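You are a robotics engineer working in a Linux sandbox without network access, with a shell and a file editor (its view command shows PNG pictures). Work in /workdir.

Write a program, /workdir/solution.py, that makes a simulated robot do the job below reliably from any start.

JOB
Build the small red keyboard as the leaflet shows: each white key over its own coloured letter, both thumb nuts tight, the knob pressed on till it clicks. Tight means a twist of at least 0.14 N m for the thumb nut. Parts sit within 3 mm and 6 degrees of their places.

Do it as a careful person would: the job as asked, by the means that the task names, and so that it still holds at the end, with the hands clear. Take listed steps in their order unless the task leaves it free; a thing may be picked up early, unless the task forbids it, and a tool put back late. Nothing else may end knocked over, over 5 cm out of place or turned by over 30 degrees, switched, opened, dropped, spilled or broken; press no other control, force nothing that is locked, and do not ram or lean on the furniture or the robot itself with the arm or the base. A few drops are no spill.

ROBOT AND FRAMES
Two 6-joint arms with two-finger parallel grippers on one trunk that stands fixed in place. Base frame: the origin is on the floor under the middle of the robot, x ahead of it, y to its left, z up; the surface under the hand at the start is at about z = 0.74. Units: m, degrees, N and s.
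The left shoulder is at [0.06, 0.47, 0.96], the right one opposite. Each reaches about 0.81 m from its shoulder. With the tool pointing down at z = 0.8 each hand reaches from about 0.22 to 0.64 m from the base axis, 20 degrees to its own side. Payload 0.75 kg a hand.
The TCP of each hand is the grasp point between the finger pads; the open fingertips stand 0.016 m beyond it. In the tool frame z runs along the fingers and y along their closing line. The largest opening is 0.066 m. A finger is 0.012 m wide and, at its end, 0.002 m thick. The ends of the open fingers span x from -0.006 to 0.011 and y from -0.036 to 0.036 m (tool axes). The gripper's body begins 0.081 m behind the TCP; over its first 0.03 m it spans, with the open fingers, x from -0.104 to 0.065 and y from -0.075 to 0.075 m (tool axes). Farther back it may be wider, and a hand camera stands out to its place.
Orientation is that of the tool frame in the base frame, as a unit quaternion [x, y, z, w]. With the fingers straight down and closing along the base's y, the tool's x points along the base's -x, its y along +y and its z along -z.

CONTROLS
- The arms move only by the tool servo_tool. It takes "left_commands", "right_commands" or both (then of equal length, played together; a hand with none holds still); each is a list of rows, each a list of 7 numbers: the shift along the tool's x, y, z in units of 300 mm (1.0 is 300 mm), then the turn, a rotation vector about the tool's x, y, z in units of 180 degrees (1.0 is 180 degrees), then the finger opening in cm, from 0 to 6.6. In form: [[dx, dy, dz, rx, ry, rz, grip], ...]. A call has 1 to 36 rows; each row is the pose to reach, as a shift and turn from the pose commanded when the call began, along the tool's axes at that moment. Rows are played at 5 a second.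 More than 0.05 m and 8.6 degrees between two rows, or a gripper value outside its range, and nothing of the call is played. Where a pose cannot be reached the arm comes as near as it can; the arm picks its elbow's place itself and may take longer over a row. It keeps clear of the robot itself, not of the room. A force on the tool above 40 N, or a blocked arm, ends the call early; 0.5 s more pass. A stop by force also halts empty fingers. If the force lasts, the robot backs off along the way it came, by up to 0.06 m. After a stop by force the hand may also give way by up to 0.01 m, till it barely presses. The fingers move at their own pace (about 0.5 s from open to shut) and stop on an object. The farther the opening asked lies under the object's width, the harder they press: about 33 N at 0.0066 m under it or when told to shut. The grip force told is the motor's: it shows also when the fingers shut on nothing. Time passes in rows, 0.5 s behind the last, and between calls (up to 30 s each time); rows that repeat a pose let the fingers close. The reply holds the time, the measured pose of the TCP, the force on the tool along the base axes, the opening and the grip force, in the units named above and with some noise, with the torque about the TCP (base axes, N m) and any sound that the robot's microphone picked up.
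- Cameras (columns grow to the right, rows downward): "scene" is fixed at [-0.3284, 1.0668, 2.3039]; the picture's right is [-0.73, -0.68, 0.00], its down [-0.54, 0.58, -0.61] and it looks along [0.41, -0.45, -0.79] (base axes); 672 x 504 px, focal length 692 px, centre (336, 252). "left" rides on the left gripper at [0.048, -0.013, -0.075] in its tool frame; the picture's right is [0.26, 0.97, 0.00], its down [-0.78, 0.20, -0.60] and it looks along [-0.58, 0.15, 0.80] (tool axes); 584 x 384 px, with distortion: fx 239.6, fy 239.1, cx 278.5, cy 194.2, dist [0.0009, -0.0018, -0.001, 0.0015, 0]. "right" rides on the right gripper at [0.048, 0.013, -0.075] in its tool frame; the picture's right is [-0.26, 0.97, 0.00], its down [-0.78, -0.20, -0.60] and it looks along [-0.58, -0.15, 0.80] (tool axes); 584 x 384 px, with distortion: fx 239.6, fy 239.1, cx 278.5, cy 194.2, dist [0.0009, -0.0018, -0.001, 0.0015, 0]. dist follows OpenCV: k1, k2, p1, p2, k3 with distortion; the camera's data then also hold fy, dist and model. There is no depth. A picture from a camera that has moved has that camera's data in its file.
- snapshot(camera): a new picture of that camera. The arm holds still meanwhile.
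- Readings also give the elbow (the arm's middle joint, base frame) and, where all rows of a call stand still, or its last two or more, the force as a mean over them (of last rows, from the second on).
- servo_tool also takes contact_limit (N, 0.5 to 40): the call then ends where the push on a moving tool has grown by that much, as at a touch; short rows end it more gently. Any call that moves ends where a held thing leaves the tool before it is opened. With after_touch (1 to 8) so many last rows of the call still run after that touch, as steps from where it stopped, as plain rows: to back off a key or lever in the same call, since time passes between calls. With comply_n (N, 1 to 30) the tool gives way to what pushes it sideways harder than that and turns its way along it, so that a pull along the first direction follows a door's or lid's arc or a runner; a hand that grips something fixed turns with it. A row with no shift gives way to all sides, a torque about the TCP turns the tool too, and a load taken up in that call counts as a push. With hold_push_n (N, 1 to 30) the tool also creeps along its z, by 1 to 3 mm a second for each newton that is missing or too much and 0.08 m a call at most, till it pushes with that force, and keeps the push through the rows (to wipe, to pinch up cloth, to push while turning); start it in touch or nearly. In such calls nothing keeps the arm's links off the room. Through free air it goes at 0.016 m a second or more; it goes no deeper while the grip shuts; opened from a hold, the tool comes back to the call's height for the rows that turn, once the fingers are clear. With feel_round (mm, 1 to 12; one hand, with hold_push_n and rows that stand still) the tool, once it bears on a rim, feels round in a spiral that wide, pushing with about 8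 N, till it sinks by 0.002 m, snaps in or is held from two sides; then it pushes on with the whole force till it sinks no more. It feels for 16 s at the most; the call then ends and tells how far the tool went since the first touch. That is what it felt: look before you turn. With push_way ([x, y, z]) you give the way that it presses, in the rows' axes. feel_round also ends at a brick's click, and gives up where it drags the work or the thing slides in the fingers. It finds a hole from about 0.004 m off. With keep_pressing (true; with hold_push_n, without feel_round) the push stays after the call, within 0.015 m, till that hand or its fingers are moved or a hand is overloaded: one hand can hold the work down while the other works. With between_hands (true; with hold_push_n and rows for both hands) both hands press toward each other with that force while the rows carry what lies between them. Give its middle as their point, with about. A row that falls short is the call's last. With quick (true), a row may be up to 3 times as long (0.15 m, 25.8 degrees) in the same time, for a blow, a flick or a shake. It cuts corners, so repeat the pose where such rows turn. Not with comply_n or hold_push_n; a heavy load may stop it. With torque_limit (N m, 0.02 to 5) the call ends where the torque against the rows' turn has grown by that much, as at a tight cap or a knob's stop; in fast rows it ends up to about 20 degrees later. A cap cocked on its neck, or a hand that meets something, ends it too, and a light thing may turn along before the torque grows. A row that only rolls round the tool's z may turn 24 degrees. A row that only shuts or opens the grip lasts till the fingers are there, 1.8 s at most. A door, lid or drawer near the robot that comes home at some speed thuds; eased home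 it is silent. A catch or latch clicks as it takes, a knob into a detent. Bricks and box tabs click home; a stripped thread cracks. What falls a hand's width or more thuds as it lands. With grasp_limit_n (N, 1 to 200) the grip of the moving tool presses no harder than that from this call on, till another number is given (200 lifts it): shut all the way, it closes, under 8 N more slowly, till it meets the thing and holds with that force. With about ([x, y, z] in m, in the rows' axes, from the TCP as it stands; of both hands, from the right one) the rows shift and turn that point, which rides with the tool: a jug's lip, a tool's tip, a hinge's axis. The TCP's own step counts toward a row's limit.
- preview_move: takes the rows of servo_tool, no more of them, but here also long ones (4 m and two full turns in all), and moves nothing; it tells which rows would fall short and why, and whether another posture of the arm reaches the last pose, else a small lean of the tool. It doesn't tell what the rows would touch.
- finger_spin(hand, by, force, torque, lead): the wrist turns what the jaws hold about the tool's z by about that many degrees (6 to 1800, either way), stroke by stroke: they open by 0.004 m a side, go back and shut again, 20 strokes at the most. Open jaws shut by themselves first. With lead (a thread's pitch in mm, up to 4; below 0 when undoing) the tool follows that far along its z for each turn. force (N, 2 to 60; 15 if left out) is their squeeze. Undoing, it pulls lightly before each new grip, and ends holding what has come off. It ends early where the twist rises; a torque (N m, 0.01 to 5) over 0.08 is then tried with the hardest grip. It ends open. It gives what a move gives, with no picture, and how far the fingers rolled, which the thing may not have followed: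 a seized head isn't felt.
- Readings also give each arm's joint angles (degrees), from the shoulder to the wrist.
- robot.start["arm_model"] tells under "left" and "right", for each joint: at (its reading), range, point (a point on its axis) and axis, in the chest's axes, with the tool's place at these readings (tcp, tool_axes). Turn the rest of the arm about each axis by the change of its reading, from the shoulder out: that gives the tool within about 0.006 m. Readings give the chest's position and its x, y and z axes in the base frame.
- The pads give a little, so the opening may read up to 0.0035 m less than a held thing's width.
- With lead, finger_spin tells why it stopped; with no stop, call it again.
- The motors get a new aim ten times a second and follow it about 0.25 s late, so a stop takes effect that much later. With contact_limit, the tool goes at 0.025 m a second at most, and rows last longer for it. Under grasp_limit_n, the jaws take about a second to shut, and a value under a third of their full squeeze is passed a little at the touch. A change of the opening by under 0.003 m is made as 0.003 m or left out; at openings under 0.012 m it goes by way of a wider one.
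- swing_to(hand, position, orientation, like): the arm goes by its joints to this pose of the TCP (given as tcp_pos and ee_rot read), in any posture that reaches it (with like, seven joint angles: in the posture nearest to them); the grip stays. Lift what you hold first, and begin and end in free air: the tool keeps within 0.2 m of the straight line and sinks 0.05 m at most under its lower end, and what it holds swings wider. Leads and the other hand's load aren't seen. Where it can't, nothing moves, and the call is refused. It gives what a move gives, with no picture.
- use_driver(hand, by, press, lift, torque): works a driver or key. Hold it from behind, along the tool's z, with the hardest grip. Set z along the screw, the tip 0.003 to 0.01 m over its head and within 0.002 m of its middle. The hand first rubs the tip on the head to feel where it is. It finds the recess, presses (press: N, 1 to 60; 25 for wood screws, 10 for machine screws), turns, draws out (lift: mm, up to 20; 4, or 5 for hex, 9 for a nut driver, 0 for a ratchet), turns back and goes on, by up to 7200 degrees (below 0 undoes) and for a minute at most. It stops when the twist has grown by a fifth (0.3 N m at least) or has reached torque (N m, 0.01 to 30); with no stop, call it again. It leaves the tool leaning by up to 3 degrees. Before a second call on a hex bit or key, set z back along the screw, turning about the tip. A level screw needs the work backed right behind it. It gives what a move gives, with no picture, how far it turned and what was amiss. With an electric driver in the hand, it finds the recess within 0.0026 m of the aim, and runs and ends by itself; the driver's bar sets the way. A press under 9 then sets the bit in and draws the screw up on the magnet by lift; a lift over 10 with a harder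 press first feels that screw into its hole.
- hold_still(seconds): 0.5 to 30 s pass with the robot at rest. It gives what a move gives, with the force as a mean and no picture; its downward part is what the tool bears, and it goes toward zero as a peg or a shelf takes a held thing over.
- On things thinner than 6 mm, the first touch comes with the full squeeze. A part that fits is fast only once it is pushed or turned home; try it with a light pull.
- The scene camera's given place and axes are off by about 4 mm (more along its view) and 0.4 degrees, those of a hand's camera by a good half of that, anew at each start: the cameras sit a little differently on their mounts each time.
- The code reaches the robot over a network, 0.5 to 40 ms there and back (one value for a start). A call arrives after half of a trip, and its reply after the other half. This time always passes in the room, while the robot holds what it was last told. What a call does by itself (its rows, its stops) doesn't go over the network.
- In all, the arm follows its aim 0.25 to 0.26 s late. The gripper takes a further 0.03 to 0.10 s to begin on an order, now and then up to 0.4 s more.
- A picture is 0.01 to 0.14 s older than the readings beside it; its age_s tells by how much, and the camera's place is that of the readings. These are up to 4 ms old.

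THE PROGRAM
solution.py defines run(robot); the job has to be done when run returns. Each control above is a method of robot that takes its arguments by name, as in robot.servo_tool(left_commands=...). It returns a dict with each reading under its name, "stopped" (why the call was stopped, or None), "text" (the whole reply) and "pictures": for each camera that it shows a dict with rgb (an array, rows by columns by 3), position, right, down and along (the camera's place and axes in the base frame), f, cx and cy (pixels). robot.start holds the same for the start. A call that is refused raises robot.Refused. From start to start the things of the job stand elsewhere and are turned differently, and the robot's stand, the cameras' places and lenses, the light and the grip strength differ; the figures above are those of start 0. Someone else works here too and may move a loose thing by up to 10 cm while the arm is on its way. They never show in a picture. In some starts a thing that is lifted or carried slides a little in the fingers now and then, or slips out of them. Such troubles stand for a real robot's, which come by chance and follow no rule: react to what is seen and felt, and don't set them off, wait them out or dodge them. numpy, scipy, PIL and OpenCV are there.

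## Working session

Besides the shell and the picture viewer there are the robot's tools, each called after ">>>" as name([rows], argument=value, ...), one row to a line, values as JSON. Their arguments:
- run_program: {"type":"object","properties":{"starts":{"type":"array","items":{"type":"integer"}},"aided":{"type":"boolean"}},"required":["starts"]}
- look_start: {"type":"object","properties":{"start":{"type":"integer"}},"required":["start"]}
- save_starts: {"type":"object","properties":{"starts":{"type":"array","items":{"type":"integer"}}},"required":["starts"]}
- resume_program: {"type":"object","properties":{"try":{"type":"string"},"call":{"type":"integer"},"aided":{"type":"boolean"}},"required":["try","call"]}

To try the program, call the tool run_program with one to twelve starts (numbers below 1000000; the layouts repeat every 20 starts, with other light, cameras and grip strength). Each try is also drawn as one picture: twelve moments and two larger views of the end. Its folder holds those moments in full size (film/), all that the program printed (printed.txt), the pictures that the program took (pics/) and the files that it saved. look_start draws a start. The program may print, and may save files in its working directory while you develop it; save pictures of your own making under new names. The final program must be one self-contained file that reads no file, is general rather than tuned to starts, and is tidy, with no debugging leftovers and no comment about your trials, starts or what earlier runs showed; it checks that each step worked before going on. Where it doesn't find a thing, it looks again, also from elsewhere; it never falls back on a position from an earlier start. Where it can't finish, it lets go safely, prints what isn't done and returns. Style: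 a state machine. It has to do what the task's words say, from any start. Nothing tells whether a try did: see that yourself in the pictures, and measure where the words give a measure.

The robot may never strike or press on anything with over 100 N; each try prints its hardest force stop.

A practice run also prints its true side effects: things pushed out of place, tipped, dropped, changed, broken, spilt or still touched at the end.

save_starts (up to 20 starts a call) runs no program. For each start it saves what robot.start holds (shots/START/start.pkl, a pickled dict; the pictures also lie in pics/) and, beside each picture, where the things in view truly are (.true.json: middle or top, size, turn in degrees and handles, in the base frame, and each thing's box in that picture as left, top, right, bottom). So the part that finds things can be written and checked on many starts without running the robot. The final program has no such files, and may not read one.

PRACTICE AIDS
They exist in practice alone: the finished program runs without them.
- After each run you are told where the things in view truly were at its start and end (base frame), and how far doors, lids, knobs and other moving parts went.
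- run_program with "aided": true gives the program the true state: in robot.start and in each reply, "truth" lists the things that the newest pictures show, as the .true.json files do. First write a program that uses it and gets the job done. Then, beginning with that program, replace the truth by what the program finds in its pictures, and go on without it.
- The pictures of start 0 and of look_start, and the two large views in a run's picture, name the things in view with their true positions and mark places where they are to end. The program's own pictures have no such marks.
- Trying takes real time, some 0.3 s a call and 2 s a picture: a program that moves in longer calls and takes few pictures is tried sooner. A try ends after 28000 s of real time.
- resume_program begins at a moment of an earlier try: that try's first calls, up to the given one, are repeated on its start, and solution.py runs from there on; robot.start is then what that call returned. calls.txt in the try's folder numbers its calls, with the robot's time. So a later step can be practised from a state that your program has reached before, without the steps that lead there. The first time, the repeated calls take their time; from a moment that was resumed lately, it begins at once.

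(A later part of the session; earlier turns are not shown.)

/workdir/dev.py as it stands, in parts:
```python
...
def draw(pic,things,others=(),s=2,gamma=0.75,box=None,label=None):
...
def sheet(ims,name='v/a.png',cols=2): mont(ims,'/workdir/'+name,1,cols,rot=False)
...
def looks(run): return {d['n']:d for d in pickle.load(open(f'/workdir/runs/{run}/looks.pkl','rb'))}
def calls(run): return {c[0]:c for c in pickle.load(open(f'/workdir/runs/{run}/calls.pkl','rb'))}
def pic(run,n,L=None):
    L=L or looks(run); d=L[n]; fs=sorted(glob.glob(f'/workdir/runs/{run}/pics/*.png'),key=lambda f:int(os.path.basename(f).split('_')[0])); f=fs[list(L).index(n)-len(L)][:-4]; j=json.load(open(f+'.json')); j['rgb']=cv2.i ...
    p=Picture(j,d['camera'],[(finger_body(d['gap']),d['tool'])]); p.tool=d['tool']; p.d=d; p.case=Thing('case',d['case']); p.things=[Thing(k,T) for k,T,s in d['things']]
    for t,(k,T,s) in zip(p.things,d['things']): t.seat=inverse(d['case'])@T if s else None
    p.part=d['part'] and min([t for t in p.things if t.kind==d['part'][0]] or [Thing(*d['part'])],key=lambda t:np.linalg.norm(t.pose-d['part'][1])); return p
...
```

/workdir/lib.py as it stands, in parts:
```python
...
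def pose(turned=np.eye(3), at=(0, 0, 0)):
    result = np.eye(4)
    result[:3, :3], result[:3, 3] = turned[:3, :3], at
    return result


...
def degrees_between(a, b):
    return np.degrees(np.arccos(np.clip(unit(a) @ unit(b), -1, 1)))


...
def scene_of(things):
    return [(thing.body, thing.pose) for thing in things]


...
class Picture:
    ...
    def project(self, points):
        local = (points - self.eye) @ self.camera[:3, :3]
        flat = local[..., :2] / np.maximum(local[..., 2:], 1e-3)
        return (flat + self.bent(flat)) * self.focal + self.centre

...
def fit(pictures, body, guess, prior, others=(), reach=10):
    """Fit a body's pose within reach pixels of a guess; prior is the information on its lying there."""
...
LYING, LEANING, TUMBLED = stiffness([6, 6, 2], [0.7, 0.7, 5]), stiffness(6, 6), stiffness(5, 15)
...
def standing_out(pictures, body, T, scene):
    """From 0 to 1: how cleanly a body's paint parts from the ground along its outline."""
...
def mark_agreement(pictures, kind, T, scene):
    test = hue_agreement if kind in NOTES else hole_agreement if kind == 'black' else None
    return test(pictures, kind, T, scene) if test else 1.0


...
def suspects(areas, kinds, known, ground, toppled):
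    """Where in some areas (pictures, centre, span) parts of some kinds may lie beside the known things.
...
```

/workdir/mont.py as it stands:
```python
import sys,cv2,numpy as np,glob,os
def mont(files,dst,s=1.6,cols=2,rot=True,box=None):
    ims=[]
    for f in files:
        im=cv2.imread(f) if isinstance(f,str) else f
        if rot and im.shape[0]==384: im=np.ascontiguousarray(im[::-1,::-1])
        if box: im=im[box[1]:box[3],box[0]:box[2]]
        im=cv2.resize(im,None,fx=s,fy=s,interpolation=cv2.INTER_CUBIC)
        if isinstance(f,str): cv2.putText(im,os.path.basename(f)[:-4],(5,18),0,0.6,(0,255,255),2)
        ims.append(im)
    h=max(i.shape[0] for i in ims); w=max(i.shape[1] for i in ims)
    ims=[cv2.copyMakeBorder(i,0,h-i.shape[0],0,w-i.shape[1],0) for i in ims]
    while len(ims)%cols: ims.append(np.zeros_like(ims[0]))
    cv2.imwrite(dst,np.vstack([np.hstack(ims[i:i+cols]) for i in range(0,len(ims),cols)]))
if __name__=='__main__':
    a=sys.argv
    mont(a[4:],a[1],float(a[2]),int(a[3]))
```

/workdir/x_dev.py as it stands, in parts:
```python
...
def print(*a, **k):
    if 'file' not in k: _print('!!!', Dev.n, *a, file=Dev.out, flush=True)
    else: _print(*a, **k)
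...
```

>>> run_program(starts=[183,185,191,194,195,196,198,199,160,161,162,164], aided=true)

```text
start 183: the program ran to its end; ended at 2597 s after 1252 calls; force stops 0; side effects: none; picture: runs/034_start183/film.png
truly, at the start (base frame, m): small keyboard case middle [0.376, 0.226, 0.77], turned -91.0 degrees; piano key middle [0.397, 0.589, 0.756], turned -84.0 degrees; piano key middle [0.449, -0.05, 0.756], turned -90.0 degrees; piano key middle [0.415, 0.426, 0.756], turned -84.0 degrees; piano key middle [0.448, -0.198, 0.756], turned -90.0 degrees; piano key middle [0.388, 0.67, 0.756], turned -84.0 degrees; piano key middle [0.45, 0.048, 0.756], turned -90.0 degrees; piano key middle [0.406, 0.507, 0.756], turned -84.0 degrees; wide piano key middle [0.449, -0.099, 0.756], turned -90.0 degrees; piano key middle [0.393, 0.63, 0.762], turned -84.0 degrees; piano key middle [0.413, 0.549, 0.762], turned 105.0 degrees; piano key middle [0.41, 0.467, 0.762], turned -84.0 degrees; piano key middle [0.449, -0.001, 0.762], turned -90.0 degrees; piano key middle [0.404, -0.16, 0.762], turned 92.0 degrees; key rail middle [0.291, 0.536, 0.753], turned -84.0 degrees; thumb nut middle [0.328, 0.0, 0.752], turned 178.0 degrees
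truly, at the end (base frame, m): small keyboard case middle [0.376, 0.226, 0.77], turned -91.0 degrees; piano key middle [0.357, 0.309, 0.766], turned -91.0 degrees; piano key middle [0.357, 0.285, 0.766], turned -91.0 degrees; piano key middle [0.357, 0.262, 0.766], turned -91.0 degrees; piano key middle [0.356, 0.238, 0.766], turned -91.0 degrees; piano key middle [0.356, 0.215, 0.766], turned -91.0 degrees; piano key middle [0.356, 0.191, 0.766], turned -91.0 degrees; piano key middle [0.355, 0.168, 0.766], turned -91.0 degrees; wide piano key middle [0.355, 0.144, 0.766], turned -91.0 degrees; piano key middle [0.382, 0.299, 0.772], turned -91.0 degrees; piano key middle [0.382, 0.27, 0.772], turned -91.0 degrees; piano key middle [0.381, 0.229, 0.772], turned -91.0 degrees; piano key middle [0.381, 0.203, 0.772], turned -91.0 degrees; piano key middle [0.381, 0.177, 0.772], turned -91.0 degrees; key rail middle [0.413, 0.225, 0.783], turned 89.0 degrees; thumb nut middle [0.414, 0.334, 0.797], turned -91.0 degrees
sim 2596 calls 1252 real 4421 cpu 514 left 0 troubles 11

start 185: the program ran to its end; ended at 1378 s after 709 calls; force stops 0; side effects: none; picture: runs/034_start185/film.png
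truly, at the start (base frame, m): small keyboard case middle [0.456, 0.133, 0.77], turned -92.0 degrees; piano key middle [0.455, 0.465, 0.756], turned -87.0 degrees; piano key middle [0.459, -0.138, 0.756], turned -95.0 degrees; piano key middle [0.465, 0.301, 0.756], turned -87.0 degrees; piano key middle [0.369, -0.291, 0.756], turned -104.0 degrees; piano key middle [0.45, 0.546, 0.756], turned -87.0 degrees; piano key middle [0.467, -0.04, 0.756], turned -95.0 degrees; piano key middle [0.46, 0.383, 0.756], turned -87.0 degrees; wide piano key middle [0.455, -0.187, 0.756], turned -95.0 degrees; piano key middle [0.453, 0.505, 0.762], turned -87.0 degrees; piano key middle [0.458, 0.424, 0.762], turned -87.0 degrees; piano key middle [0.463, 0.342, 0.762], turned -87.0 degrees; piano key middle [0.502, -0.083, 0.762], turned -97.0 degrees; piano key middle [0.485, -0.239, 0.762], turned -75.0 degrees; key rail middle [0.347, 0.417, 0.753], turned -87.0 degrees; thumb nut middle [0.341, -0.07, 0.752], turned -79.0 degrees
truly, at the end (base frame, m): small keyboard case middle [0.426, 0.14, 0.77], turned -91.0 degrees; piano key middle [0.407, 0.223, 0.766], turned -92.0 degrees; piano key middle [0.407, 0.2, 0.766], turned -91.0 degrees; piano key middle [0.407, 0.176, 0.766], turned -91.0 degrees; piano key middle [0.406, 0.153, 0.766], turned -92.0 degrees; piano key middle [0.405, 0.129, 0.766], turned -91.0 degrees; piano key middle [0.405, 0.105, 0.766], turned -91.0 degrees; piano key middle [0.451, 0.344, 0.755], turned 9.0 degrees; wide piano key middle [0.455, -0.187, 0.756], turned -95.0 degrees; piano key middle [0.453, 0.505, 0.762], turned -86.0 degrees; piano key middle [0.458, 0.424, 0.762], turned -88.0 degrees; piano key middle [0.462, 0.316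, 0.752], turned 84.0 degrees; piano key middle [0.502, -0.083, 0.762], turned -97.0 degrees; piano key middle [0.485, -0.239, 0.762], turned -75.0 degrees; key rail middle [0.347, 0.417, 0.753], turned -86.0 degrees; thumb nut middle [0.341, -0.07, 0.752], turned -79.0 degrees
sim 1378 calls 709 real 2712 cpu 332 left 11 troubles 13

start 191: the program ran to its end; ended at 2494 s after 1198 calls; force stops 0; side effects: none; picture: runs/034_start191/film.png
truly, at the start (base frame, m): small keyboard case middle [0.419, 0.27, 0.77], turned -91.0 degrees; piano key middle [0.412, 0.606, 0.756], turned -95.0 degrees; piano key middle [0.428, 0.01, 0.756], turned -90.0 degrees; piano key middle [0.399, 0.443, 0.756], turned -95.0 degrees; piano key middle [0.354, -0.17, 0.755], turned 118.0 degrees; piano key middle [0.419, 0.688, 0.756], turned -95.0 degrees; piano key middle [0.428, 0.108, 0.756], turned -90.0 degrees; piano key middle [0.405, 0.525, 0.756], turned -95.0 degrees; wide piano key middle [0.428, -0.04, 0.756], turned -90.0 degrees; piano key middle [0.415, 0.647, 0.762], turned -95.0 degrees; piano key middle [0.441, 0.568, 0.762], turned -93.0 degrees; piano key middle [0.402, 0.484, 0.762], turned -95.0 degrees; piano key middle [0.491, 0.068, 0.762], turned -96.0 degrees; piano key middle [0.466, -0.101, 0.762], turned -91.0 degrees; key rail middle [0.298, 0.574, 0.753], turned -95.0 degrees; thumb nut middle [0.407, 0.06, 0.752], turned -9.0 degrees
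truly, at the end (base frame, m): small keyboard case middle [0.419, 0.27, 0.77], turned -91.0 degrees; piano key middle [0.401, 0.352, 0.766], turned -92.0 degrees; piano key middle [0.4, 0.329, 0.766], turned -91.0 degrees; piano key middle [0.4, 0.305, 0.766], turned -91.0 degrees; piano key middle [0.4, 0.282, 0.766], turned -91.0 degrees; piano key middle [0.399, 0.258, 0.766], turned -92.0 degrees; piano key middle [0.398, 0.235, 0.766], turned -92.0 degrees; piano key middle [0.398, 0.212, 0.766], turned -91.0 degrees; wide piano key middle [0.398, 0.188, 0.766], turned -91.0 degrees; piano key middle [0.426, 0.343, 0.772], turned -91.0 degrees; piano key middle [0.425, 0.314, 0.772], turned -91.0 degrees; piano key middle [0.424, 0.272, 0.772], turned -91.0 degrees; piano key middle [0.424, 0.246, 0.772], turned -92.0 degrees; piano key middle [0.423, 0.22, 0.772], turned -92.0 degrees; key rail middle [0.456, 0.268, 0.783], turned 89.0 degrees; thumb nut middle [0.458, 0.377, 0.797], turned 118.0 degrees
sim 2494 calls 1198 real 4527 cpu 568 left 0 troubles 10

start 194: the program ran to its end; ended at 2602 s after 1280 calls; force stops 0; side effects: none; picture: runs/034_start194/film.png
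truly, at the start (base frame, m): small keyboard case middle [0.412, 0.28, 0.77], turned -90.0 degrees; piano key middle [0.425, 0.653, 0.756], turned -89.0 degrees; piano key middle [0.397, -0.01, 0.756], turned 109.0 degrees; piano key middle [0.427, 0.489, 0.756], turned -89.0 degrees; piano key middle [0.438, -0.152, 0.756], turned -80.0 degrees; piano key middle [0.444, 0.728, 0.756], turned -92.0 degrees; piano key middle [0.287, 0.027, 0.756], turned 1.0 degrees; piano key middle [0.426, 0.571, 0.756], turned -89.0 degrees; wide piano key middle [0.42, -0.055, 0.756], turned -80.0 degrees; piano key middle [0.424, 0.694, 0.762], turned -89.0 degrees; piano key middle [0.425, 0.612, 0.762], turned -89.0 degrees; piano key middle [0.426, 0.53, 0.762], turned -89.0 degrees; piano key middle [0.402, 0.042, 0.762], turned -80.0 degrees; piano key middle [0.48, -0.096, 0.762], turned -61.0 degrees; key rail middle [0.314, 0.611, 0.753], turned -89.0 degrees; thumb nut middle [0.289, 0.135, 0.746], turned -74.0 degrees
truly, at the end (base frame, m): small keyboard case middle [0.411, 0.281, 0.77], turned -90.0 degrees; piano key middle [0.392, 0.363, 0.766], turned -91.0 degrees; piano key middle [0.392, 0.34, 0.766], turned -90.0 degrees; piano key middle [0.392, 0.316, 0.766], turned -91.0 degrees; piano key middle [0.391, 0.293, 0.766], turned -90.0 degrees; piano key middle [0.391, 0.269, 0.766], turned -91.0 degrees; piano key middle [0.391, 0.246, 0.766], turned -91.0 degrees; piano key middle [0.391, 0.222, 0.766], turned -90.0 degrees; wide piano key middle [0.391, 0.199, 0.766], turned -90.0 degrees; piano key middle [0.417, 0.354, 0.772], turned -91.0 degrees; piano key middle [0.417, 0.325, 0.772], turned -90.0 degrees; piano key middle [0.417, 0.284, 0.772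], turned -90.0 degrees; piano key middle [0.416, 0.258, 0.772], turned -90.0 degrees; piano key middle [0.416, 0.231, 0.772], turned -91.0 degrees; key rail middle [0.448, 0.28, 0.783], turned 90.0 degrees; thumb nut middle [0.448, 0.389, 0.797], turned 54.0 degrees
sim 2602 calls 1280 real 4608 cpu 531 left 0 troubles 12

start 195: the program ran to its end; ended at 2451 s after 1225 calls; force stops 0; side effects: none; picture: runs/034_start195/film.png
truly, at the start (base frame, m): small keyboard case middle [0.45, 0.228, 0.77], turned -89.0 degrees; piano key middle [0.475, 0.561, 0.756], turned -87.0 degrees; piano key middle [0.361, -0.212, 0.756], turned -10.0 degrees; piano key middle [0.482, 0.397, 0.756], turned -87.0 degrees; piano key middle [0.476, -0.192, 0.756], turned -91.0 degrees; piano key middle [0.471, 0.643, 0.756], turned -87.0 degrees; piano key middle [0.481, 0.054, 0.756], turned -91.0 degrees; piano key middle [0.479, 0.479, 0.756], turned -87.0 degrees; wide piano key middle [0.356, 0.001, 0.756], turned 178.0 degrees; piano key middle [0.452, 0.6, 0.762], turned 93.0 degrees; piano key middle [0.477, 0.52, 0.762], turned -87.0 degrees; piano key middle [0.481, 0.438, 0.762], turned -87.0 degrees; piano key middle [0.48, 0.005, 0.762], turned -91.0 degrees; piano key middle [0.477, -0.143, 0.762], turned -91.0 degrees; key rail middle [0.349, 0.591, 0.753], turned 99.0 degrees; thumb nut middle [0.42, -0.044, 0.752], turned -88.0 degrees
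truly, at the end (base frame, m): small keyboard case middle [0.45, 0.228, 0.77], turned -90.0 degrees; piano key middle [0.429, 0.31, 0.766], turned -90.0 degrees; piano key middle [0.43, 0.287, 0.766], turned -89.0 degrees; piano key middle [0.43, 0.263, 0.766], turned -90.0 degrees; piano key middle [0.43, 0.24, 0.766], turned -90.0 degrees; piano key middle [0.43, 0.216, 0.766], turned -89.0 degrees; piano key middle [0.43, 0.193, 0.766], turned -90.0 degrees; piano key middle [0.431, 0.17, 0.766], turned -89.0 degrees; wide piano key middle [0.43, 0.146, 0.766], turned -90.0 degrees; piano key middle [0.455, 0.301, 0.772], turned -89.0 degrees; piano key middle [0.455, 0.273, 0.772], turned -89.0 degrees; piano key middle [0.455, 0.231, 0.772], turned -90.0 degrees; piano key middle [0.455, 0.205, 0.772], turned -90.0 degrees; piano key middle [0.455, 0.178, 0.772], turned -90.0 degrees; key rail middle [0.486, 0.228, 0.783], turned -90.0 degrees; thumb nut middle [0.486, 0.336, 0.797], turned 20.0 degrees
sim 2451 calls 1225 real 4171 cpu 384 left 0 troubles 11

start 196: the program ran to its end; ended at 3731 s after 1561 calls; force stops 0; side effects: none; picture: runs/034_start196/film.png
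truly, at the start (base frame, m): small keyboard case middle [0.43, 0.284, 0.77], turned -87.0 degrees; piano key middle [0.475, 0.623, 0.756], turned -92.0 degrees; piano key middle [0.469, 0.014, 0.756], turned -89.0 degrees; piano key middle [0.469, 0.459, 0.756], turned -92.0 degrees; piano key middle [0.455, -0.16, 0.756], turned 64.0 degrees; piano key middle [0.468, 0.736, 0.755], turned 69.0 degrees; piano key middle [0.467, 0.112, 0.756], turned -89.0 degrees; piano key middle [0.472, 0.541, 0.756], turned -92.0 degrees; wide piano key middle [0.47, -0.036, 0.756], turned -89.0 degrees; piano key middle [0.477, 0.664, 0.762], turned -92.0 degrees; piano key middle [0.474, 0.582, 0.762], turned -92.0 degrees; piano key middle [0.471, 0.5, 0.762], turned -92.0 degrees; piano key middle [0.527, 0.06, 0.762], turned -101.0 degrees; piano key middle [0.472, -0.085, 0.762], turned -89.0 degrees; key rail middle [0.352, 0.643, 0.753], turned -90.0 degrees; thumb nut middle [0.369, 0.12, 0.752], turned -71.0 degrees
truly, at the end (base frame, m): small keyboard case middle [0.43, 0.284, 0.77], turned -87.0 degrees; piano key middle [0.405, 0.365, 0.766], turned -87.0 degrees; piano key middle [0.407, 0.342, 0.766], turned -87.0 degrees; piano key middle [0.408, 0.319, 0.766], turned -87.0 degrees; piano key middle [0.409, 0.295, 0.766], turned -87.0 degrees; piano key middle [0.411, 0.271, 0.766], turned -87.0 degrees; piano key middle [0.412, 0.248, 0.766], turned -87.0 degrees; piano key middle [0.413, 0.224, 0.766], turned -86.0 degrees; wide piano key middle [0.415, 0.201, 0.766], turned -87.0 degrees; piano key middle [0.431, 0.358, 0.772], turned -86.0 degrees; piano key middle [0.377, 0.026, 0.752], turned -109.0 degrees; piano key middle [0.432, 0.329, 0.772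], turned -86.0 degrees; piano key middle [0.435, 0.288, 0.772], turned -87.0 degrees; piano key middle [0.378, -0.009, 0.771], turned -91.0 degrees; key rail middle [0.352, 0.643, 0.753], turned -90.0 degrees; thumb nut middle [0.369, 0.12, 0.752], turned -71.0 degrees
sim 3731 calls 1561 real 6918 cpu 1989 left 6 troubles 28

start 198: the program ran to its end; ended at 2761 s after 1358 calls; force stops 0; side effects: none; picture: runs/034_start198/film.png
truly, at the start (base frame, m): small keyboard case middle [0.462, 0.185, 0.77], turned -94.0 degrees; piano key middle [0.473, 0.545, 0.756], turned -91.0 degrees; piano key middle [0.476, -0.098, 0.756], turned -97.0 degrees; piano key middle [0.47, 0.381, 0.756], turned -91.0 degrees; piano key middle [0.394, -0.254, 0.756], turned -79.0 degrees; piano key middle [0.475, 0.627, 0.756], turned -91.0 degrees; piano key middle [0.523, -0.005, 0.756], turned -106.0 degrees; piano key middle [0.472, 0.463, 0.756], turned -91.0 degrees; wide piano key middle [0.47, -0.147, 0.756], turned -97.0 degrees; piano key middle [0.474, 0.586, 0.762], turned -91.0 degrees; piano key middle [0.472, 0.504, 0.762], turned -91.0 degrees; piano key middle [0.471, 0.422, 0.762], turned -91.0 degrees; piano key middle [0.359, -0.059, 0.762], turned -11.0 degrees; piano key middle [0.465, -0.196, 0.762], turned -97.0 degrees; key rail middle [0.36, 0.547, 0.753], turned -87.0 degrees; thumb nut middle [0.37, -0.136, 0.752], turned -111.0 degrees
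truly, at the end (base frame, m): small keyboard case middle [0.462, 0.185, 0.77], turned -94.0 degrees; piano key middle [0.447, 0.268, 0.766], turned -94.0 degrees; piano key middle [0.446, 0.245, 0.766], turned -94.0 degrees; piano key middle [0.444, 0.222, 0.766], turned -94.0 degrees; piano key middle [0.443, 0.198, 0.766], turned -94.0 degrees; piano key middle [0.441, 0.175, 0.766], turned -94.0 degrees; piano key middle [0.44, 0.151, 0.766], turned -94.0 degrees; piano key middle [0.438, 0.128, 0.766], turned -94.0 degrees; wide piano key middle [0.437, 0.104, 0.766], turned -94.0 degrees; piano key middle [0.472, 0.258, 0.772], turned -94.0 degrees; piano key middle [0.47, 0.229, 0.772], turned -94.0 degrees; piano key middle [0.467, 0.188, 0.772], turned -94.0 degrees; piano key middle [0.465, 0.161, 0.772], turned -94.0 degrees; piano key middle [0.355, -0.016, 0.752], turned -7.0 degrees; key rail middle [0.36, 0.547, 0.753], turned -87.0 degrees; thumb nut middle [0.37, -0.136, 0.752], turned -111.0 degrees
sim 2761 calls 1358 real 5613 cpu 1099 left 5 troubles 19

start 199: the program ran to its end; ended at 2484 s after 1146 calls; force stops 0; side effects: none; picture: runs/034_start199/film.png
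truly, at the start (base frame, m): small keyboard case middle [0.411, 0.278, 0.77], turned -92.0 degrees; piano key middle [0.42, 0.615, 0.756], turned -90.0 degrees; piano key middle [0.416, 0.003, 0.756], turned -96.0 degrees; piano key middle [0.42, 0.451, 0.756], turned -90.0 degrees; piano key middle [0.337, -0.162, 0.756], turned -100.0 degrees; piano key middle [0.413, 0.737, 0.755], turned 38.0 degrees; piano key middle [0.426, 0.101, 0.756], turned -96.0 degrees; piano key middle [0.42, 0.533, 0.756], turned -90.0 degrees; wide piano key middle [0.448, -0.048, 0.756], turned 90.0 degrees; piano key middle [0.42, 0.656, 0.762], turned -90.0 degrees; piano key middle [0.42, 0.574, 0.762], turned -90.0 degrees; piano key middle [0.42, 0.492, 0.762], turned -90.0 degrees; piano key middle [0.421, 0.052, 0.762], turned -96.0 degrees; piano key middle [0.472, -0.158, 0.762], turned -116.0 degrees; key rail middle [0.309, 0.574, 0.753], turned -90.0 degrees; thumb nut middle [0.307, 0.022, 0.752], turned -150.0 degrees
truly, at the end (base frame, m): small keyboard case middle [0.411, 0.278, 0.77], turned -92.0 degrees; piano key middle [0.393, 0.361, 0.766], turned -92.0 degrees; piano key middle [0.393, 0.338, 0.766], turned -93.0 degrees; piano key middle [0.392, 0.314, 0.766], turned -92.0 degrees; piano key middle [0.391, 0.291, 0.766], turned -92.0 degrees; piano key middle [0.39, 0.267, 0.766], turned -92.0 degrees; piano key middle [0.39, 0.244, 0.766], turned -92.0 degrees; piano key middle [0.388, 0.221, 0.766], turned -92.0 degrees; wide piano key middle [0.388, 0.197, 0.766], turned -92.0 degrees; piano key middle [0.418, 0.351, 0.772], turned -92.0 degrees; piano key middle [0.417, 0.323, 0.772], turned -92.0 degrees; piano key middle [0.416, 0.281, 0.772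], turned -92.0 degrees; piano key middle [0.415, 0.255, 0.772], turned -92.0 degrees; piano key middle [0.325, 0.012, 0.761], turned -175.0 degrees; key rail middle [0.309, 0.574, 0.753], turned -90.0 degrees; thumb nut middle [0.307, 0.022, 0.752], turned -150.0 degrees
sim 2484 calls 1146 real 5414 cpu 1237 left 5 troubles 15

start 160: the program ran to its end; ended at 2528 s after 1171 calls; force stops 0; side effects: none; picture: runs/034_start160/film.png
truly, at the start (base frame, m): small keyboard case middle [0.418, 0.274, 0.77], turned -93.0 degrees; piano key middle [0.481, 0.628, 0.756], turned -94.0 degrees; piano key middle [0.481, -0.016, 0.756], turned -92.0 degrees; piano key middle [0.47, 0.464, 0.756], turned -94.0 degrees; piano key middle [0.512, -0.158, 0.756], turned -98.0 degrees; piano key middle [0.49, 0.728, 0.756], turned 72.0 degrees; piano key middle [0.483, 0.083, 0.756], turned -92.0 degrees; piano key middle [0.476, 0.546, 0.756], turned -94.0 degrees; wide piano key middle [0.479, -0.065, 0.756], turned -92.0 degrees; piano key middle [0.484, 0.669, 0.762], turned -94.0 degrees; piano key middle [0.478, 0.587, 0.762], turned -94.0 degrees; piano key middle [0.473, 0.505, 0.762], turned -94.0 degrees; piano key middle [0.482, 0.033, 0.762], turned -92.0 degrees; piano key middle [0.362, -0.1, 0.762], turned 31.0 degrees; key rail middle [0.368, 0.594, 0.753], turned -94.0 degrees; thumb nut middle [0.556, 0.045, 0.752], turned -141.0 degrees
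truly, at the end (base frame, m): small keyboard case middle [0.418, 0.274, 0.77], turned -93.0 degrees; piano key middle [0.402, 0.357, 0.766], turned -93.0 degrees; piano key middle [0.401, 0.334, 0.766], turned -93.0 degrees; piano key middle [0.4, 0.31, 0.766], turned -94.0 degrees; piano key middle [0.398, 0.287, 0.766], turned -93.0 degrees; piano key middle [0.397, 0.263, 0.766], turned -93.0 degrees; piano key middle [0.396, 0.24, 0.766], turned -93.0 degrees; piano key middle [0.394, 0.216, 0.766], turned -93.0 degrees; wide piano key middle [0.394, 0.193, 0.766], turned -93.0 degrees; piano key middle [0.427, 0.347, 0.772], turned -92.0 degrees; piano key middle [0.426, 0.318, 0.772], turned -93.0 degrees; piano key middle [0.423, 0.276, 0.772], turned -93.0 degrees; piano key middle [0.422, 0.25, 0.772], turned -93.0 degrees; piano key middle [0.365, -0.08, 0.752], turned -117.0 degrees; key rail middle [0.368, 0.594, 0.753], turned -94.0 degrees; thumb nut middle [0.556, 0.045, 0.752], turned -141.0 degrees
sim 2528 calls 1171 real 5120 cpu 1170 left 5 troubles 15

start 161: the program ran to its end; ended at 5756 s after 1997 calls; force stops 0; side effects: none; picture: runs/034_start161/film.png
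truly, at the start (base frame, m): small keyboard case middle [0.373, 0.279, 0.77], turned -96.0 degrees; piano key middle [0.42, 0.639, 0.756], turned -93.0 degrees; piano key middle [0.431, -0.011, 0.756], turned -70.0 degrees; piano key middle [0.44, 0.478, 0.756], turned -90.0 degrees; piano key middle [0.443, -0.173, 0.756], turned 126.0 degrees; piano key middle [0.425, 0.721, 0.756], turned -93.0 degrees; piano key middle [0.397, 0.082, 0.756], turned -70.0 degrees; piano key middle [0.415, 0.557, 0.756], turned -93.0 degrees; wide piano key middle [0.448, -0.057, 0.756], turned -70.0 degrees; piano key middle [0.423, 0.68, 0.762], turned -93.0 degrees; piano key middle [0.418, 0.598, 0.762], turned -93.0 degrees; piano key middle [0.413, 0.516, 0.762], turned -93.0 degrees; piano key middle [0.437, 0.03, 0.762], turned 112.0 degrees; piano key middle [0.508, -0.067, 0.762], turned -69.0 degrees; key rail middle [0.307, 0.604, 0.753], turned -93.0 degrees; thumb nut middle [0.304, 0.023, 0.752], turned 110.0 degrees
truly, at the end (base frame, m): small keyboard case middle [0.372, 0.279, 0.77], turned -96.0 degrees; piano key middle [0.361, 0.362, 0.766], turned -96.0 degrees; piano key middle [0.359, 0.339, 0.766], turned -96.0 degrees; piano key middle [0.356, 0.316, 0.766], turned -96.0 degrees; piano key middle [0.354, 0.292, 0.766], turned -96.0 degrees; piano key middle [0.351, 0.269, 0.766], turned -96.0 degrees; piano key middle [0.349, 0.246, 0.766], turned -96.0 degrees; piano key middle [0.346, 0.223, 0.766], turned -96.0 degrees; wide piano key middle [0.344, 0.199, 0.766], turned -96.0 degrees; piano key middle [0.385, 0.351, 0.772], turned -96.0 degrees; piano key middle [0.382, 0.322, 0.772], turned -96.0 degrees; piano key middle [0.377, 0.281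, 0.772], turned -96.0 degrees; piano key middle [0.375, 0.255, 0.772], turned -96.0 degrees; piano key middle [0.372, 0.229, 0.772], turned -96.0 degrees; key rail middle [0.409, 0.274, 0.783], turned 84.0 degrees; thumb nut middle [0.42, 0.382, 0.797], turned -101.0 degrees
sim 5756 calls 1997 real 8970 cpu 676 left 2 troubles 27

start 162: the program ran to its end; ended at 2979 s after 1307 calls; force stops 0; side effects: none; picture: runs/034_start162/film.png
truly, at the start (base frame, m): small keyboard case middle [0.439, 0.226, 0.77], turned -85.0 degrees; piano key middle [0.486, 0.57, 0.756], turned -98.0 degrees; piano key middle [0.485, -0.045, 0.756], turned -92.0 degrees; piano key middle [0.463, 0.408, 0.756], turned -98.0 degrees; piano key middle [0.483, -0.22, 0.756], turned -129.0 degrees; piano key middle [0.497, 0.651, 0.756], turned -98.0 degrees; piano key middle [0.489, 0.053, 0.756], turned -92.0 degrees; piano key middle [0.475, 0.489, 0.756], turned -98.0 degrees; wide piano key middle [0.483, -0.094, 0.756], turned -92.0 degrees; piano key middle [0.492, 0.611, 0.762], turned -98.0 degrees; piano key middle [0.48, 0.529, 0.762], turned -98.0 degrees; piano key middle [0.469, 0.448, 0.762], turned -98.0 degrees; piano key middle [0.487, 0.004, 0.762], turned -92.0 degrees; piano key middle [0.481, -0.143, 0.762], turned -92.0 degrees; key rail middle [0.365, 0.609, 0.753], turned 82.0 degrees; thumb nut middle [0.37, 0.015, 0.752], turned 120.0 degrees
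truly, at the end (base frame, m): small keyboard case middle [0.439, 0.226, 0.77], turned -85.0 degrees; piano key middle [0.412, 0.307, 0.766], turned -86.0 degrees; piano key middle [0.414, 0.283, 0.766], turned -85.0 degrees; piano key middle [0.416, 0.26, 0.766], turned -85.0 degrees; piano key middle [0.418, 0.236, 0.766], turned -85.0 degrees; piano key middle [0.419, 0.213, 0.766], turned -85.0 degrees; piano key middle [0.421, 0.19, 0.766], turned -85.0 degrees; piano key middle [0.423, 0.166, 0.766], turned -85.0 degrees; wide piano key middle [0.426, 0.143, 0.766], turned -86.0 degrees; piano key middle [0.438, 0.3, 0.772], turned -85.0 degrees; piano key middle [0.44, 0.271, 0.772], turned -85.0 degrees; piano key middle [0.443, 0.229, 0.772], turned -85.0 degrees; key rail middle [0.365, 0.609, 0.753], turned 82.0 degrees; thumb nut middle [0.367, -0.192, 0.752], turned 156.0 degrees; red t-shirt middle [0.431, -0.387, 0.773], its own corners (two of the hem, then the upper outer ends) [[0.415, -0.405, 0.741], [0.424, -0.354, 0.742], [0.395, -0.299, 0.741], [0.481, -0.432, 0.741]], the middle of its top edge [0.428, -0.359, 0.804], 18% lying open; parts board middle [0.452, 0.533, 0.743], turned -98.0 degrees
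sim 2979 calls 1307 real 5880 cpu 1383 left 6 troubles 20

start 164: the program ran to its end; ended at 5524 s after 2057 calls; force stops 0; side effects: none; picture: runs/034_start164/film.png
truly, at the start (base frame, m): small keyboard case middle [0.445, 0.234, 0.77], turned -86.0 degrees; piano key middle [0.447, 0.586, 0.756], turned -86.0 degrees; piano key middle [0.486, -0.056, 0.756], turned -89.0 degrees; piano key middle [0.459, 0.423, 0.756], turned -86.0 degrees; piano key middle [0.487, -0.204, 0.756], turned -89.0 degrees; piano key middle [0.441, 0.668, 0.756], turned -86.0 degrees; piano key middle [0.484, 0.042, 0.756], turned -89.0 degrees; piano key middle [0.453, 0.505, 0.756], turned -86.0 degrees; wide piano key middle [0.486, -0.106, 0.756], turned -89.0 degrees; piano key middle [0.444, 0.627, 0.762], turned -86.0 degrees; piano key middle [0.45, 0.545, 0.762], turned -86.0 degrees; piano key middle [0.456, 0.464, 0.762], turned -86.0 degrees; piano key middle [0.507, -0.013, 0.762], turned -91.0 degrees; piano key middle [0.487, -0.155, 0.762], turned -89.0 degrees; key rail middle [0.339, 0.537, 0.753], turned -86.0 degrees; thumb nut middle [0.377, -0.01, 0.752], turned 160.0 degrees
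truly, at the end (base frame, m): small keyboard case middle [0.445, 0.233, 0.77], turned -85.0 degrees; piano key middle [0.419, 0.313, 0.766], turned -86.0 degrees; piano key middle [0.421, 0.29, 0.766], turned -85.0 degrees; piano key middle [0.423, 0.267, 0.766], turned -86.0 degrees; piano key middle [0.425, 0.243, 0.766], turned -85.0 degrees; piano key middle [0.427, 0.22, 0.766], turned -85.0 degrees; piano key middle [0.428, 0.196, 0.766], turned -85.0 degrees; piano key middle [0.43, 0.173, 0.766], turned -85.0 degrees; wide piano key middle [0.432, 0.149, 0.766], turned -85.0 degrees; piano key middle [0.445, 0.306, 0.772], turned -85.0 degrees; piano key middle [0.447, 0.277, 0.772], turned -86.0 degrees; piano key middle [0.45, 0.236, 0.772], turned -85.0 degrees; piano key middle [0.452, 0.21, 0.772], turned -86.0 degrees; piano key middle [0.454, 0.184, 0.772], turned -85.0 degrees; key rail middle [0.482, 0.235, 0.783], turned 95.0 degrees; thumb nut middle [0.473, 0.343, 0.797], turned -180.0 degrees
sim 5524 calls 2057 real 8650 cpu 570 left 2 troubles 24
```

```bash
cd /workdir && cp -r src src_034; for r in runs/034_*; do echo "== $r drops $(grep -c DROP $r/dev.txt)"; done | tr '\n' ' '; echo; for s in 185 198 199 160; do echo "=== $s"; grep -h '!!!\|closer\|examined\|DROP\|no plan\|forgot \[.' runs/034_start$s/dev.txt | grep -v 'forgot \[\]' | tail -n 22 | cut -c1-150; done
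```

```text
== runs/034_start160 drops 6 == runs/034_start161 drops 11 == runs/034_start162 drops 8 == runs/034_start164 drops 11 == runs/034_start183 drops 8 == runs/034_start185 drops 2 == runs/034_start191 drops 7 == runs/034_start194 drops 8 == runs/034_start195 drops 5 == runs/034_start196 drops 8 == runs/034_start198 drops 4 == runs/034_start199 drops 3 
=== 185
!!! 447 pick: the part has slipped from the fingers
    closer 17 [('B', [457, 402, 754], 3)] missing []
    DROP B [454.6 408.4 827.5]
!!! 480 pick: the part has slipped from the fingers
    forgot ['black']
    examined B 0.67 [440.5 349.  753.4] tilt 93
    examined black 0.62 [458.1 325.2 749.1] tilt 91
    closer 17 [('B', [440, 349, 753], 92), ('black', [458, 325, 749], 90)] missing []
    examined B 0.63 [441.2 348.8 753.7] tilt 91
!!! 529 hand_over: the fingers have not closed on the part
!!! 541 hand_over: the fingers have not closed on the part
!!! 553 hand_over: the fingers have not closed on the part
!!! 565 hand_over: the fingers have not closed on the part
    examined B 0.64 [442.3 348.6 754.1] tilt 91
!!! 607 hand_over: the fingers have not closed on the part
!!! 619 hand_over: the fingers have not closed on the part
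!!! 631 hand_over: the fingers have not closed on the part
!!! 640 hand_over: the part is not to be seen in the other hand
    examined B 0.59 [441.  349.4 757. ] tilt 91
!!! 683 hand_over: the fingers have not closed on the part
!!! 695 hand_over: the fingers have not closed on the part
!!! 709 Not done: white key B, white key C', black key 1, black key 2, black key 3, black key 4, black key 5, rail, left thumb nut, right thumb nut, k
=== 198
    examined black 0.36 [480.1  54.4 759.3] tilt 180
    closer 16 [] missing ['black']
    examined black 0.65 [471.1 253.7 816.1] tilt 10
    closer 17 [('black', [471, 254, 816], 9)] missing []
    examined black 0.56 [474.4 255.9 812.1] tilt 4
!!! 1192 pick: the fingers have not closed on the part
    examined black 0.66 [468.  256.4 812.9] tilt 7
!!! 1211 pick: the fingers have not closed on the part
!!! 1227 pick: the fingers have not closed on the part
!!! 1243 pick: the fingers have not closed on the part
!!! 1260 pick: the fingers have not closed on the part
!!! 1277 pick: the fingers have not closed on the part
    examined black 0.57 [467.1 257.2 803.3] tilt 3
!!! 1291 pick: the fingers have not closed on the part
    examined black 0.63 [468.1 257.4 808.3] tilt 6
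!!! 1307 pick: the fingers have not closed on the part
!!! 1323 pick: the fingers have not closed on the part
    examined black 0.67 [465.2 257.2 809.2] tilt 10
!!! 1338 pick: the fingers have not closed on the part
    examined black 0.66 [466.1 257.1 808.2] tilt 11
!!! 1355 pick: the fingers have not closed on the part
!!! 1358 Not done: black key 5, rail, left thumb nut, right thumb nut, knob
=== 199
    closer 17 [('black', [412, 224, 774], 170)] missing []
    examined black 0.62 [413.9 226.5 761.4] tilt 180
    no plan black [413.9 226.5 761.4]
    no plan black [413.9 226.5 761.4]
!!! 988 black key 5: no way to grip it
    forgot ['nut']
    examined black 0.36 [434.3 138.  756.7] tilt 90
    examined black 0.58 [412.1 250.5 819.8] tilt 6
    examined nut 0.33 [339.6 314.7 783.5] tilt 77
    examined nut 0.40 [338.3 291.8 777.2] tilt 82
    examined nut 0.27 [335.8 267.6 788.9] tilt 102
    examined nut 0.29 [338.1 337.3 789.2] tilt 108
    closer 16 [('black', [412, 250, 820], 6)] missing ['nut']
    examined black 0.58 [409.5 249.8 821.9] tilt 6
!!! 1101 pick: the fingers have not closed on the part
    examined black 0.52 [414.7 248.9 818.9] tilt 7
!!! 1116 pick: the fingers have not closed on the part
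    examined black 0.56 [411.6 249.2 820. ] tilt 7
!!! 1132 pick: the fingers have not closed on the part
    examined black 0.58 [414.6 248.9 819.4] tilt 7
!!! 1145 black key 5: not found
!!! 1146 Not done: black key 5, rail, left thumb nut, right thumb nut, knob
=== 160
    examined black 0.00 [261.3 -75.8 754.4] tilt 0
    closer 16 [] missing ['black']
    examined black 0.31 [434.9 142.4 791.3] tilt 174
    examined black 0.19 [564.8 520.1 748.3] tilt 90
    examined black 0.74 [418.4 222.5 776.3] tilt 10
    closer 17 [('black', [418, 223, 776], 9)] missing []
    no plan black [418.4 222.5 776.3]
!!! 1030 black key 5: no way to grip it
    closer 17 [('black', [412, 222, 793], 2)] missing []
!!! 1056 pick: the fingers have not closed on the part
    examined black 0.73 [418.  222.5 779.1] tilt 6
!!! 1072 pick: the fingers have not closed on the part
!!! 1087 pick: the fingers have not closed on the part
    no plan black [418.  222.5 777.1]
    no plan black [418.  222.5 777.1]
!!! 1095 black key 5: no way to grip it
    examined black 0.34 [442.9 140.2 754. ] tilt 180
    closer 17 [('black', [421, 222, 775], 1)] missing []
    no plan black [421.2 222.3 775.4]
!!! 1170 black key 5: no way to grip it
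!!! 1170 black key 5: not found
!!! 1171 Not done: black key 5, rail, left thumb nut, right thumb nut, knob
```

```bash
cd /workdir && for s in 160 198 199; do echo "=== $s"; n=$(grep -n DROP runs/034_start$s/dev.txt | tail -1 | cut -d: -f1); tail -n +$((n-3)) runs/034_start$s/dev.txt | head -n 34 | cut -c1-150; done
```

```text
=== 160
    [793] hover 0.48/109 [-0.4  0.  -0.1  0.4  0.2 -0.9]
    settle 3 calls 0.83
    gap 30.7 at [-0.3  0.7  0.4 -0.1  0.2  0. ]
    DROP black [375.5 -84.9 803.9]
!!! 802 pick: the part has slipped from the fingers
802 RECOVER
804 SEARCH
    forgot []
    [816] seen black 0.39/107 [364.9 -80.  752.5] [ 1.7 -0.3  0.3  0.5 -1.9 -0.6]
    [819] seen black 0.37/210 [364.9 -80.  752.5] [ 1.5 -0.1  0.5  0.5 -2.  -1. ]
    examined black 0.37 [365.4 -79.7 751.6] tilt 89
    [822] seen black 0.02/80 [258.  -62.6 753. ] [-1.9  5.8  1.   0.3  0.   0.7]
    [825] seen black 0.03/192 [258.  -62.6 753. ] [ 4.1  2.  -0.9  0.2  0.2 -1.9]
    examined black 0.03 [256.7 -64.1 757.2] tilt 90
    [828] seen black 0.26/117 [ 396.3 -176.1  769.8] [-8.4 -4.9  0.3  0.1 -3.6 -0.2]
    [831] seen black 0.00/205 [ 396.3 -176.1  769.8] [-1.  -7.1  0.  -0.   0.5 -0.2]
    examined black 0.21 [ 399.  -188.3  754.2] tilt 179
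    [834] seen black 0.12/91 [ 432.9 -237.6  748.5] [ -4.9  -2.8  35.7 179.8   0.3   0.1]
    [837] seen black 0.15/168 [ 432.9 -237.6  748.5] [10.2 -0.4  2.9 -0.3  0.1  5.9]
    examined black 0.15 [ 432.3 -240.5  758.7] tilt 90
    closer 16 [] missing ['black']
837 CHOOSE black key 5
837 SEARCH
    forgot []
    forgot []
    forgot []
    [902] seen black 0.00/94 [421.4 302.9 796.9] [ 0.9 -6.8 -0.6  0.9  2.8  0.1]
    [905] seen black 0.02/268 [421.4 302.9 796.9] [  0.7  -8.5   1.9   7.6  -2.8 179.7]
    examined black 0.02 [412.7 301.4 798.9] tilt 3
    [909] seen black 0.39/113 [364.7 -79.8 752.9] [ 1.5 -0.6  0.6 -0.1 -0.9 -0.3]
    [912] seen black 0.39/213 [364.7 -79.8 752.9] [ 1.1 -0.5  0.7 -0.2 -1.2 -0. ]
    examined black 0.39 [365.5 -79.6 752.2] tilt 89
    [916] seen black 0.18/82 [399.2 140.3 768. ] [14.9 -1.8  4.7  0.  -4.1  4.6]
    [919] seen black 0.17/184 [399.2 140.3 768. ] [19.4 -1.6  4.6 -0.2 -4.   0.6]
=== 198
    [1066] hover 0.66/99 [-0.3 -0.7 -0.2 -0.4  0.9  0.2]
    settle 4 calls 0.84
    gap 11.0 at [-0.4  0.3  0.4  0.1 -0.2 -0.3]
    DROP black [366.9  -8.8 831.1]
!!! 1077 pick: the part has slipped from the fingers
1077 RECOVER
1079 SEARCH
    forgot []
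    [1092] seen black 0.31/96 [353.7 -14.6 751.8] [ 1.5  0.1  0.5  0.4 -7.8  0.9]
    [1095] seen black 0.25/187 [353.7 -14.6 751.8] [ 1.8  0.1  0.5  0.5 -7.9  1.1]
    examined black 0.25 [353.2 -14.7 752. ] tilt 91
    [1099] seen black 0.23/85 [401.4  57.3 761.6] [ -5.    3.8  -0.7  28.2   3.9 177.2]
    [1102] seen black 0.29/159 [401.4  57.3 761.6] [ -5.1  -0.8   0.7  28.4   4.3 177. ]
    examined black 0.39 [414.3  48.6 775.4] tilt 90
    [1105] seen black 0.26/83 [494.   46.2 758.3] [-8.4 -7.6  1.   0.1  0.8  0.5]
    [1108] seen black 0.26/159 [494.   46.2 758.3] [-8.9 -7.2  0.3  0.2  1.2  1. ]
    examined black 0.36 [480.1  54.4 759.3] tilt 180
    closer 16 [] missing ['black']
1108 CHOOSE black key 5
1108 SEARCH
    forgot []
    forgot []
    forgot []
    [1173] seen black 0.24/66 [439.3 244.7 800.6] [   5.6    1.    -5.8  -27.3   -2.1 -177.1]
    [1176] seen black 0.27/130 [439.3 244.7 800.6] [   5.8   -4.4   -6.1  -27.    -2.2 -177.2]
    examined black 0.65 [471.1 253.7 816.1] tilt 10
    closer 17 [('black', [471, 254, 816], 9)] missing []
1176 CHOOSE black key 5
    plan black [471.1 253.7 816.1] tilt 10 left cost 0.7 tips [ 0.  -8.  16.5] pitch 0 open 25 
1176 INSPECT
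    [1179] seen black 0.42/79 [471.1 253.7 816.1] [ 2.   0.6  1.7  2.8 -9.6 -0.6]
    [1182] seen black 0.56/234 [471.1 253.7 816.1] [-0.3  4.1 -4.1  2.6 -5.1 -0.1]
    examined black 0.56 [474.4 255.9 812.1] tilt 4
    plan black [474.4 255.9 812.1] tilt 4 left cost 0.3 tips [ 0.  -8.  16.5] pitch 0 open 25 
=== 199
    [709] hover 0.81/99 [-0.3  0.7 -1.1 -0.1  0.5  0. ]
    settle 3 calls 0.18
    gap 11.2 at [-1.  -0.7 -1.2  0.1 -0.3  0.2]
    DROP black [338.4   3.7 836.1]
!!! 718 pick: the part has slipped from the fingers
718 RECOVER
720 SEARCH
    forgot ['nut']
    [732] seen black 0.37/86 [326.8  10.9 747.6] [-7.1  0.5  2.7 -0.3  3.6  0.9]
    [735] seen black 0.38/161 [326.8  10.9 747.6] [-0.2  1.2 -0.4  0.4  3.3  0.9]
    examined black 0.38 [327.3   9.9 746.8] tilt 90
    [741] seen black 0.00/79 [233.9  -5.8 762.6] [ 6.5 -1.7  0.9 -1.4 -4.2  0.3]
    [744] seen black 0.08/162 [233.9  -5.8 762.6] [   9.8   -5.4   -3.3   12.3   -4.9 -176.6]
    examined black 0.18 [268.2 -24.2 760.3] tilt 180
    [748] seen nut 0.53/36 [306.9  20.6 748.2] [   2.    -0.8   10.1 -110.3  -50.5   84.2]
    [751] seen nut 0.48/65 [306.9  20.6 748.2] [   2.1   -0.2    9.8    4.  -103.5   -2.6]
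    examined nut 0.48 [309.4  20.7 752.2] tilt 3
    closer 16 [('nut', [309, 21, 752], 3)] missing ['black']
751 CHOOSE black key 5
751 SEARCH
    forgot []
    forgot []
    forgot []
    [817] seen black 0.74/94 [414.3 226.7 773.9] [-0.  -6.6 -1.6 -0.1  1.1  0.1]
    closer 17 [('black', [408, 227, 772], 1)] missing []
817 CHOOSE black key 5
    no plan black [407.7 226.6 772.3]
!!! 817 black key 5: no way to grip it
817 SEARCH
    forgot []
    [829] seen black 0.61/65 [417.9 227.7 778.1] [  -2.6   -4.8   11.8  -46.4   -6.1 -173.5]
    [832] seen black 0.62/125 [417.9 227.7 778.1] [-1.7 -4.1 13.9 -6.1  4.7  1.6]
    examined black 0.62 [415.1 224.8 764.7] tilt 172
    closer 17 [('black', [415, 225, 765], 172)] missing []
```

```bash
cd /workdir && export OMP_NUM_THREADS=1 && cat > t_a.py <<'EOF'
from dev import *
ims=[]
for run,ns in (('034_start160',(816,819)),('034_start198',(1092,1095)),('034_start199',(732,735))):
    L=looks(run); C=calls(run); P=[pic(run,n,L) for n in ns]
    c={'034_start160':(365,-80),'034_start198':(353,-15),'034_start199':(326,11)}[run]
    print(run,[(np.round(np.array(t['centre'])*1000).tolist(),t['yaw'],t.get('tilt')) for t in C[ns[1]][4]['truth'] if np.linalg.norm(np.array(t['centre'][:2])*1000-c)<40])
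    known=P[0].things+[P[0].case]; sc=scene_of(known)
    op=suspects([(P,np.r_[c,746],30)],['black'],known,lambda p:746,True)
    for f,t in op[:4]:
        g=fit(P,t.body,t.pose,LYING,sc,5)
        print('  %.2f'%f.score,t.middle,'t%.0f'%degrees_between(t.pose[:3,2],Z),'edges %.2f'%g.score,'out %.2f'%standing_out(P,t.body,t.pose,sc),[round(standing_out([p],t.body,t.pose,sc),2) for p in P],'mark %.2f'%mark_agreement(P,'black',t.pose,sc))
    t=op[0][1]
    for p in P:
        px=p.size-p.project(t.middle); ims.append(draw(p,[(t.body,t.pose)],sc,s=2.5,box=(max(0,px[0]-110),max(0,px[1]-80),max(0,px[0]-110)+220,max(0,px[1]-80)+160),label=run[-3:]))
sheet(ims,cols=3)
EOF
python t_a.py
```

```text
034_start160 [([365.0, -80.0, 752.0], -117.0, 90)]
  0.37 [365.26 -79.77 751.97] t89 edges 0.80 out 0.55 [np.float64(0.57), np.float64(0.53)] mark 0.85
  0.31 [366.49 -79.89 746.77] t90 edges 0.65 out 0.57 [np.float64(0.58), np.float64(0.55)] mark 0.85
  0.22 [357.06 -84.06 760.51] t0 edges 0.57 out 0.44 [np.float64(0.41), np.float64(0.47)] mark 0.95
  0.17 [361.06 -87.3  758.98] t180 edges 0.57 out 0.41 [np.float64(0.36), np.float64(0.45)] mark 0.85
034_start198 [([355.0, -16.0, 752.0], -7.0, 100)]
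  0.31 [351.23 -10.72 751.05] t91 edges 0.63 out 0.58 [np.float64(0.7), np.float64(0.22)] mark 0.85
  0.26 [362.49  -9.47 755.06] t17 edges 0.64 out 0.65 [np.float64(0.62), np.float64(0.68)] mark 0.66
  0.26 [356.35 -10.59 758.59] t178 edges 0.54 out 0.58 [np.float64(0.54), np.float64(0.62)] mark 0.85
  0.13 [352.19 -17.34 751.46] t90 edges 0.36 out 0.42 [np.float64(0.44), np.float64(0.39)] mark 0.85
034_start199 [([325.0, 12.0, 761.0], -175.0, 46), ([307.0, 22.0, 752.0], -150.0, 0)]
  0.42 [323.18  10.68 762.21] t7 edges 0.62 out 0.65 [np.float64(0.82), np.float64(0.22)] mark 1.00
  0.38 [327.29   9.88 746.75] t90 edges 0.57 out 0.79 [np.float64(0.75), np.float64(0.83)] mark 0.85
  0.35 [327.74  10.57 756.62] t96 edges 0.56 out 0.74 [np.float64(0.66), np.float64(0.81)] mark 0.85
  0.27 [322.98   9.29 751.23] t172 edges 0.61 out 0.56 [np.float64(0.7), np.float64(0.19)] mark 0.85
```

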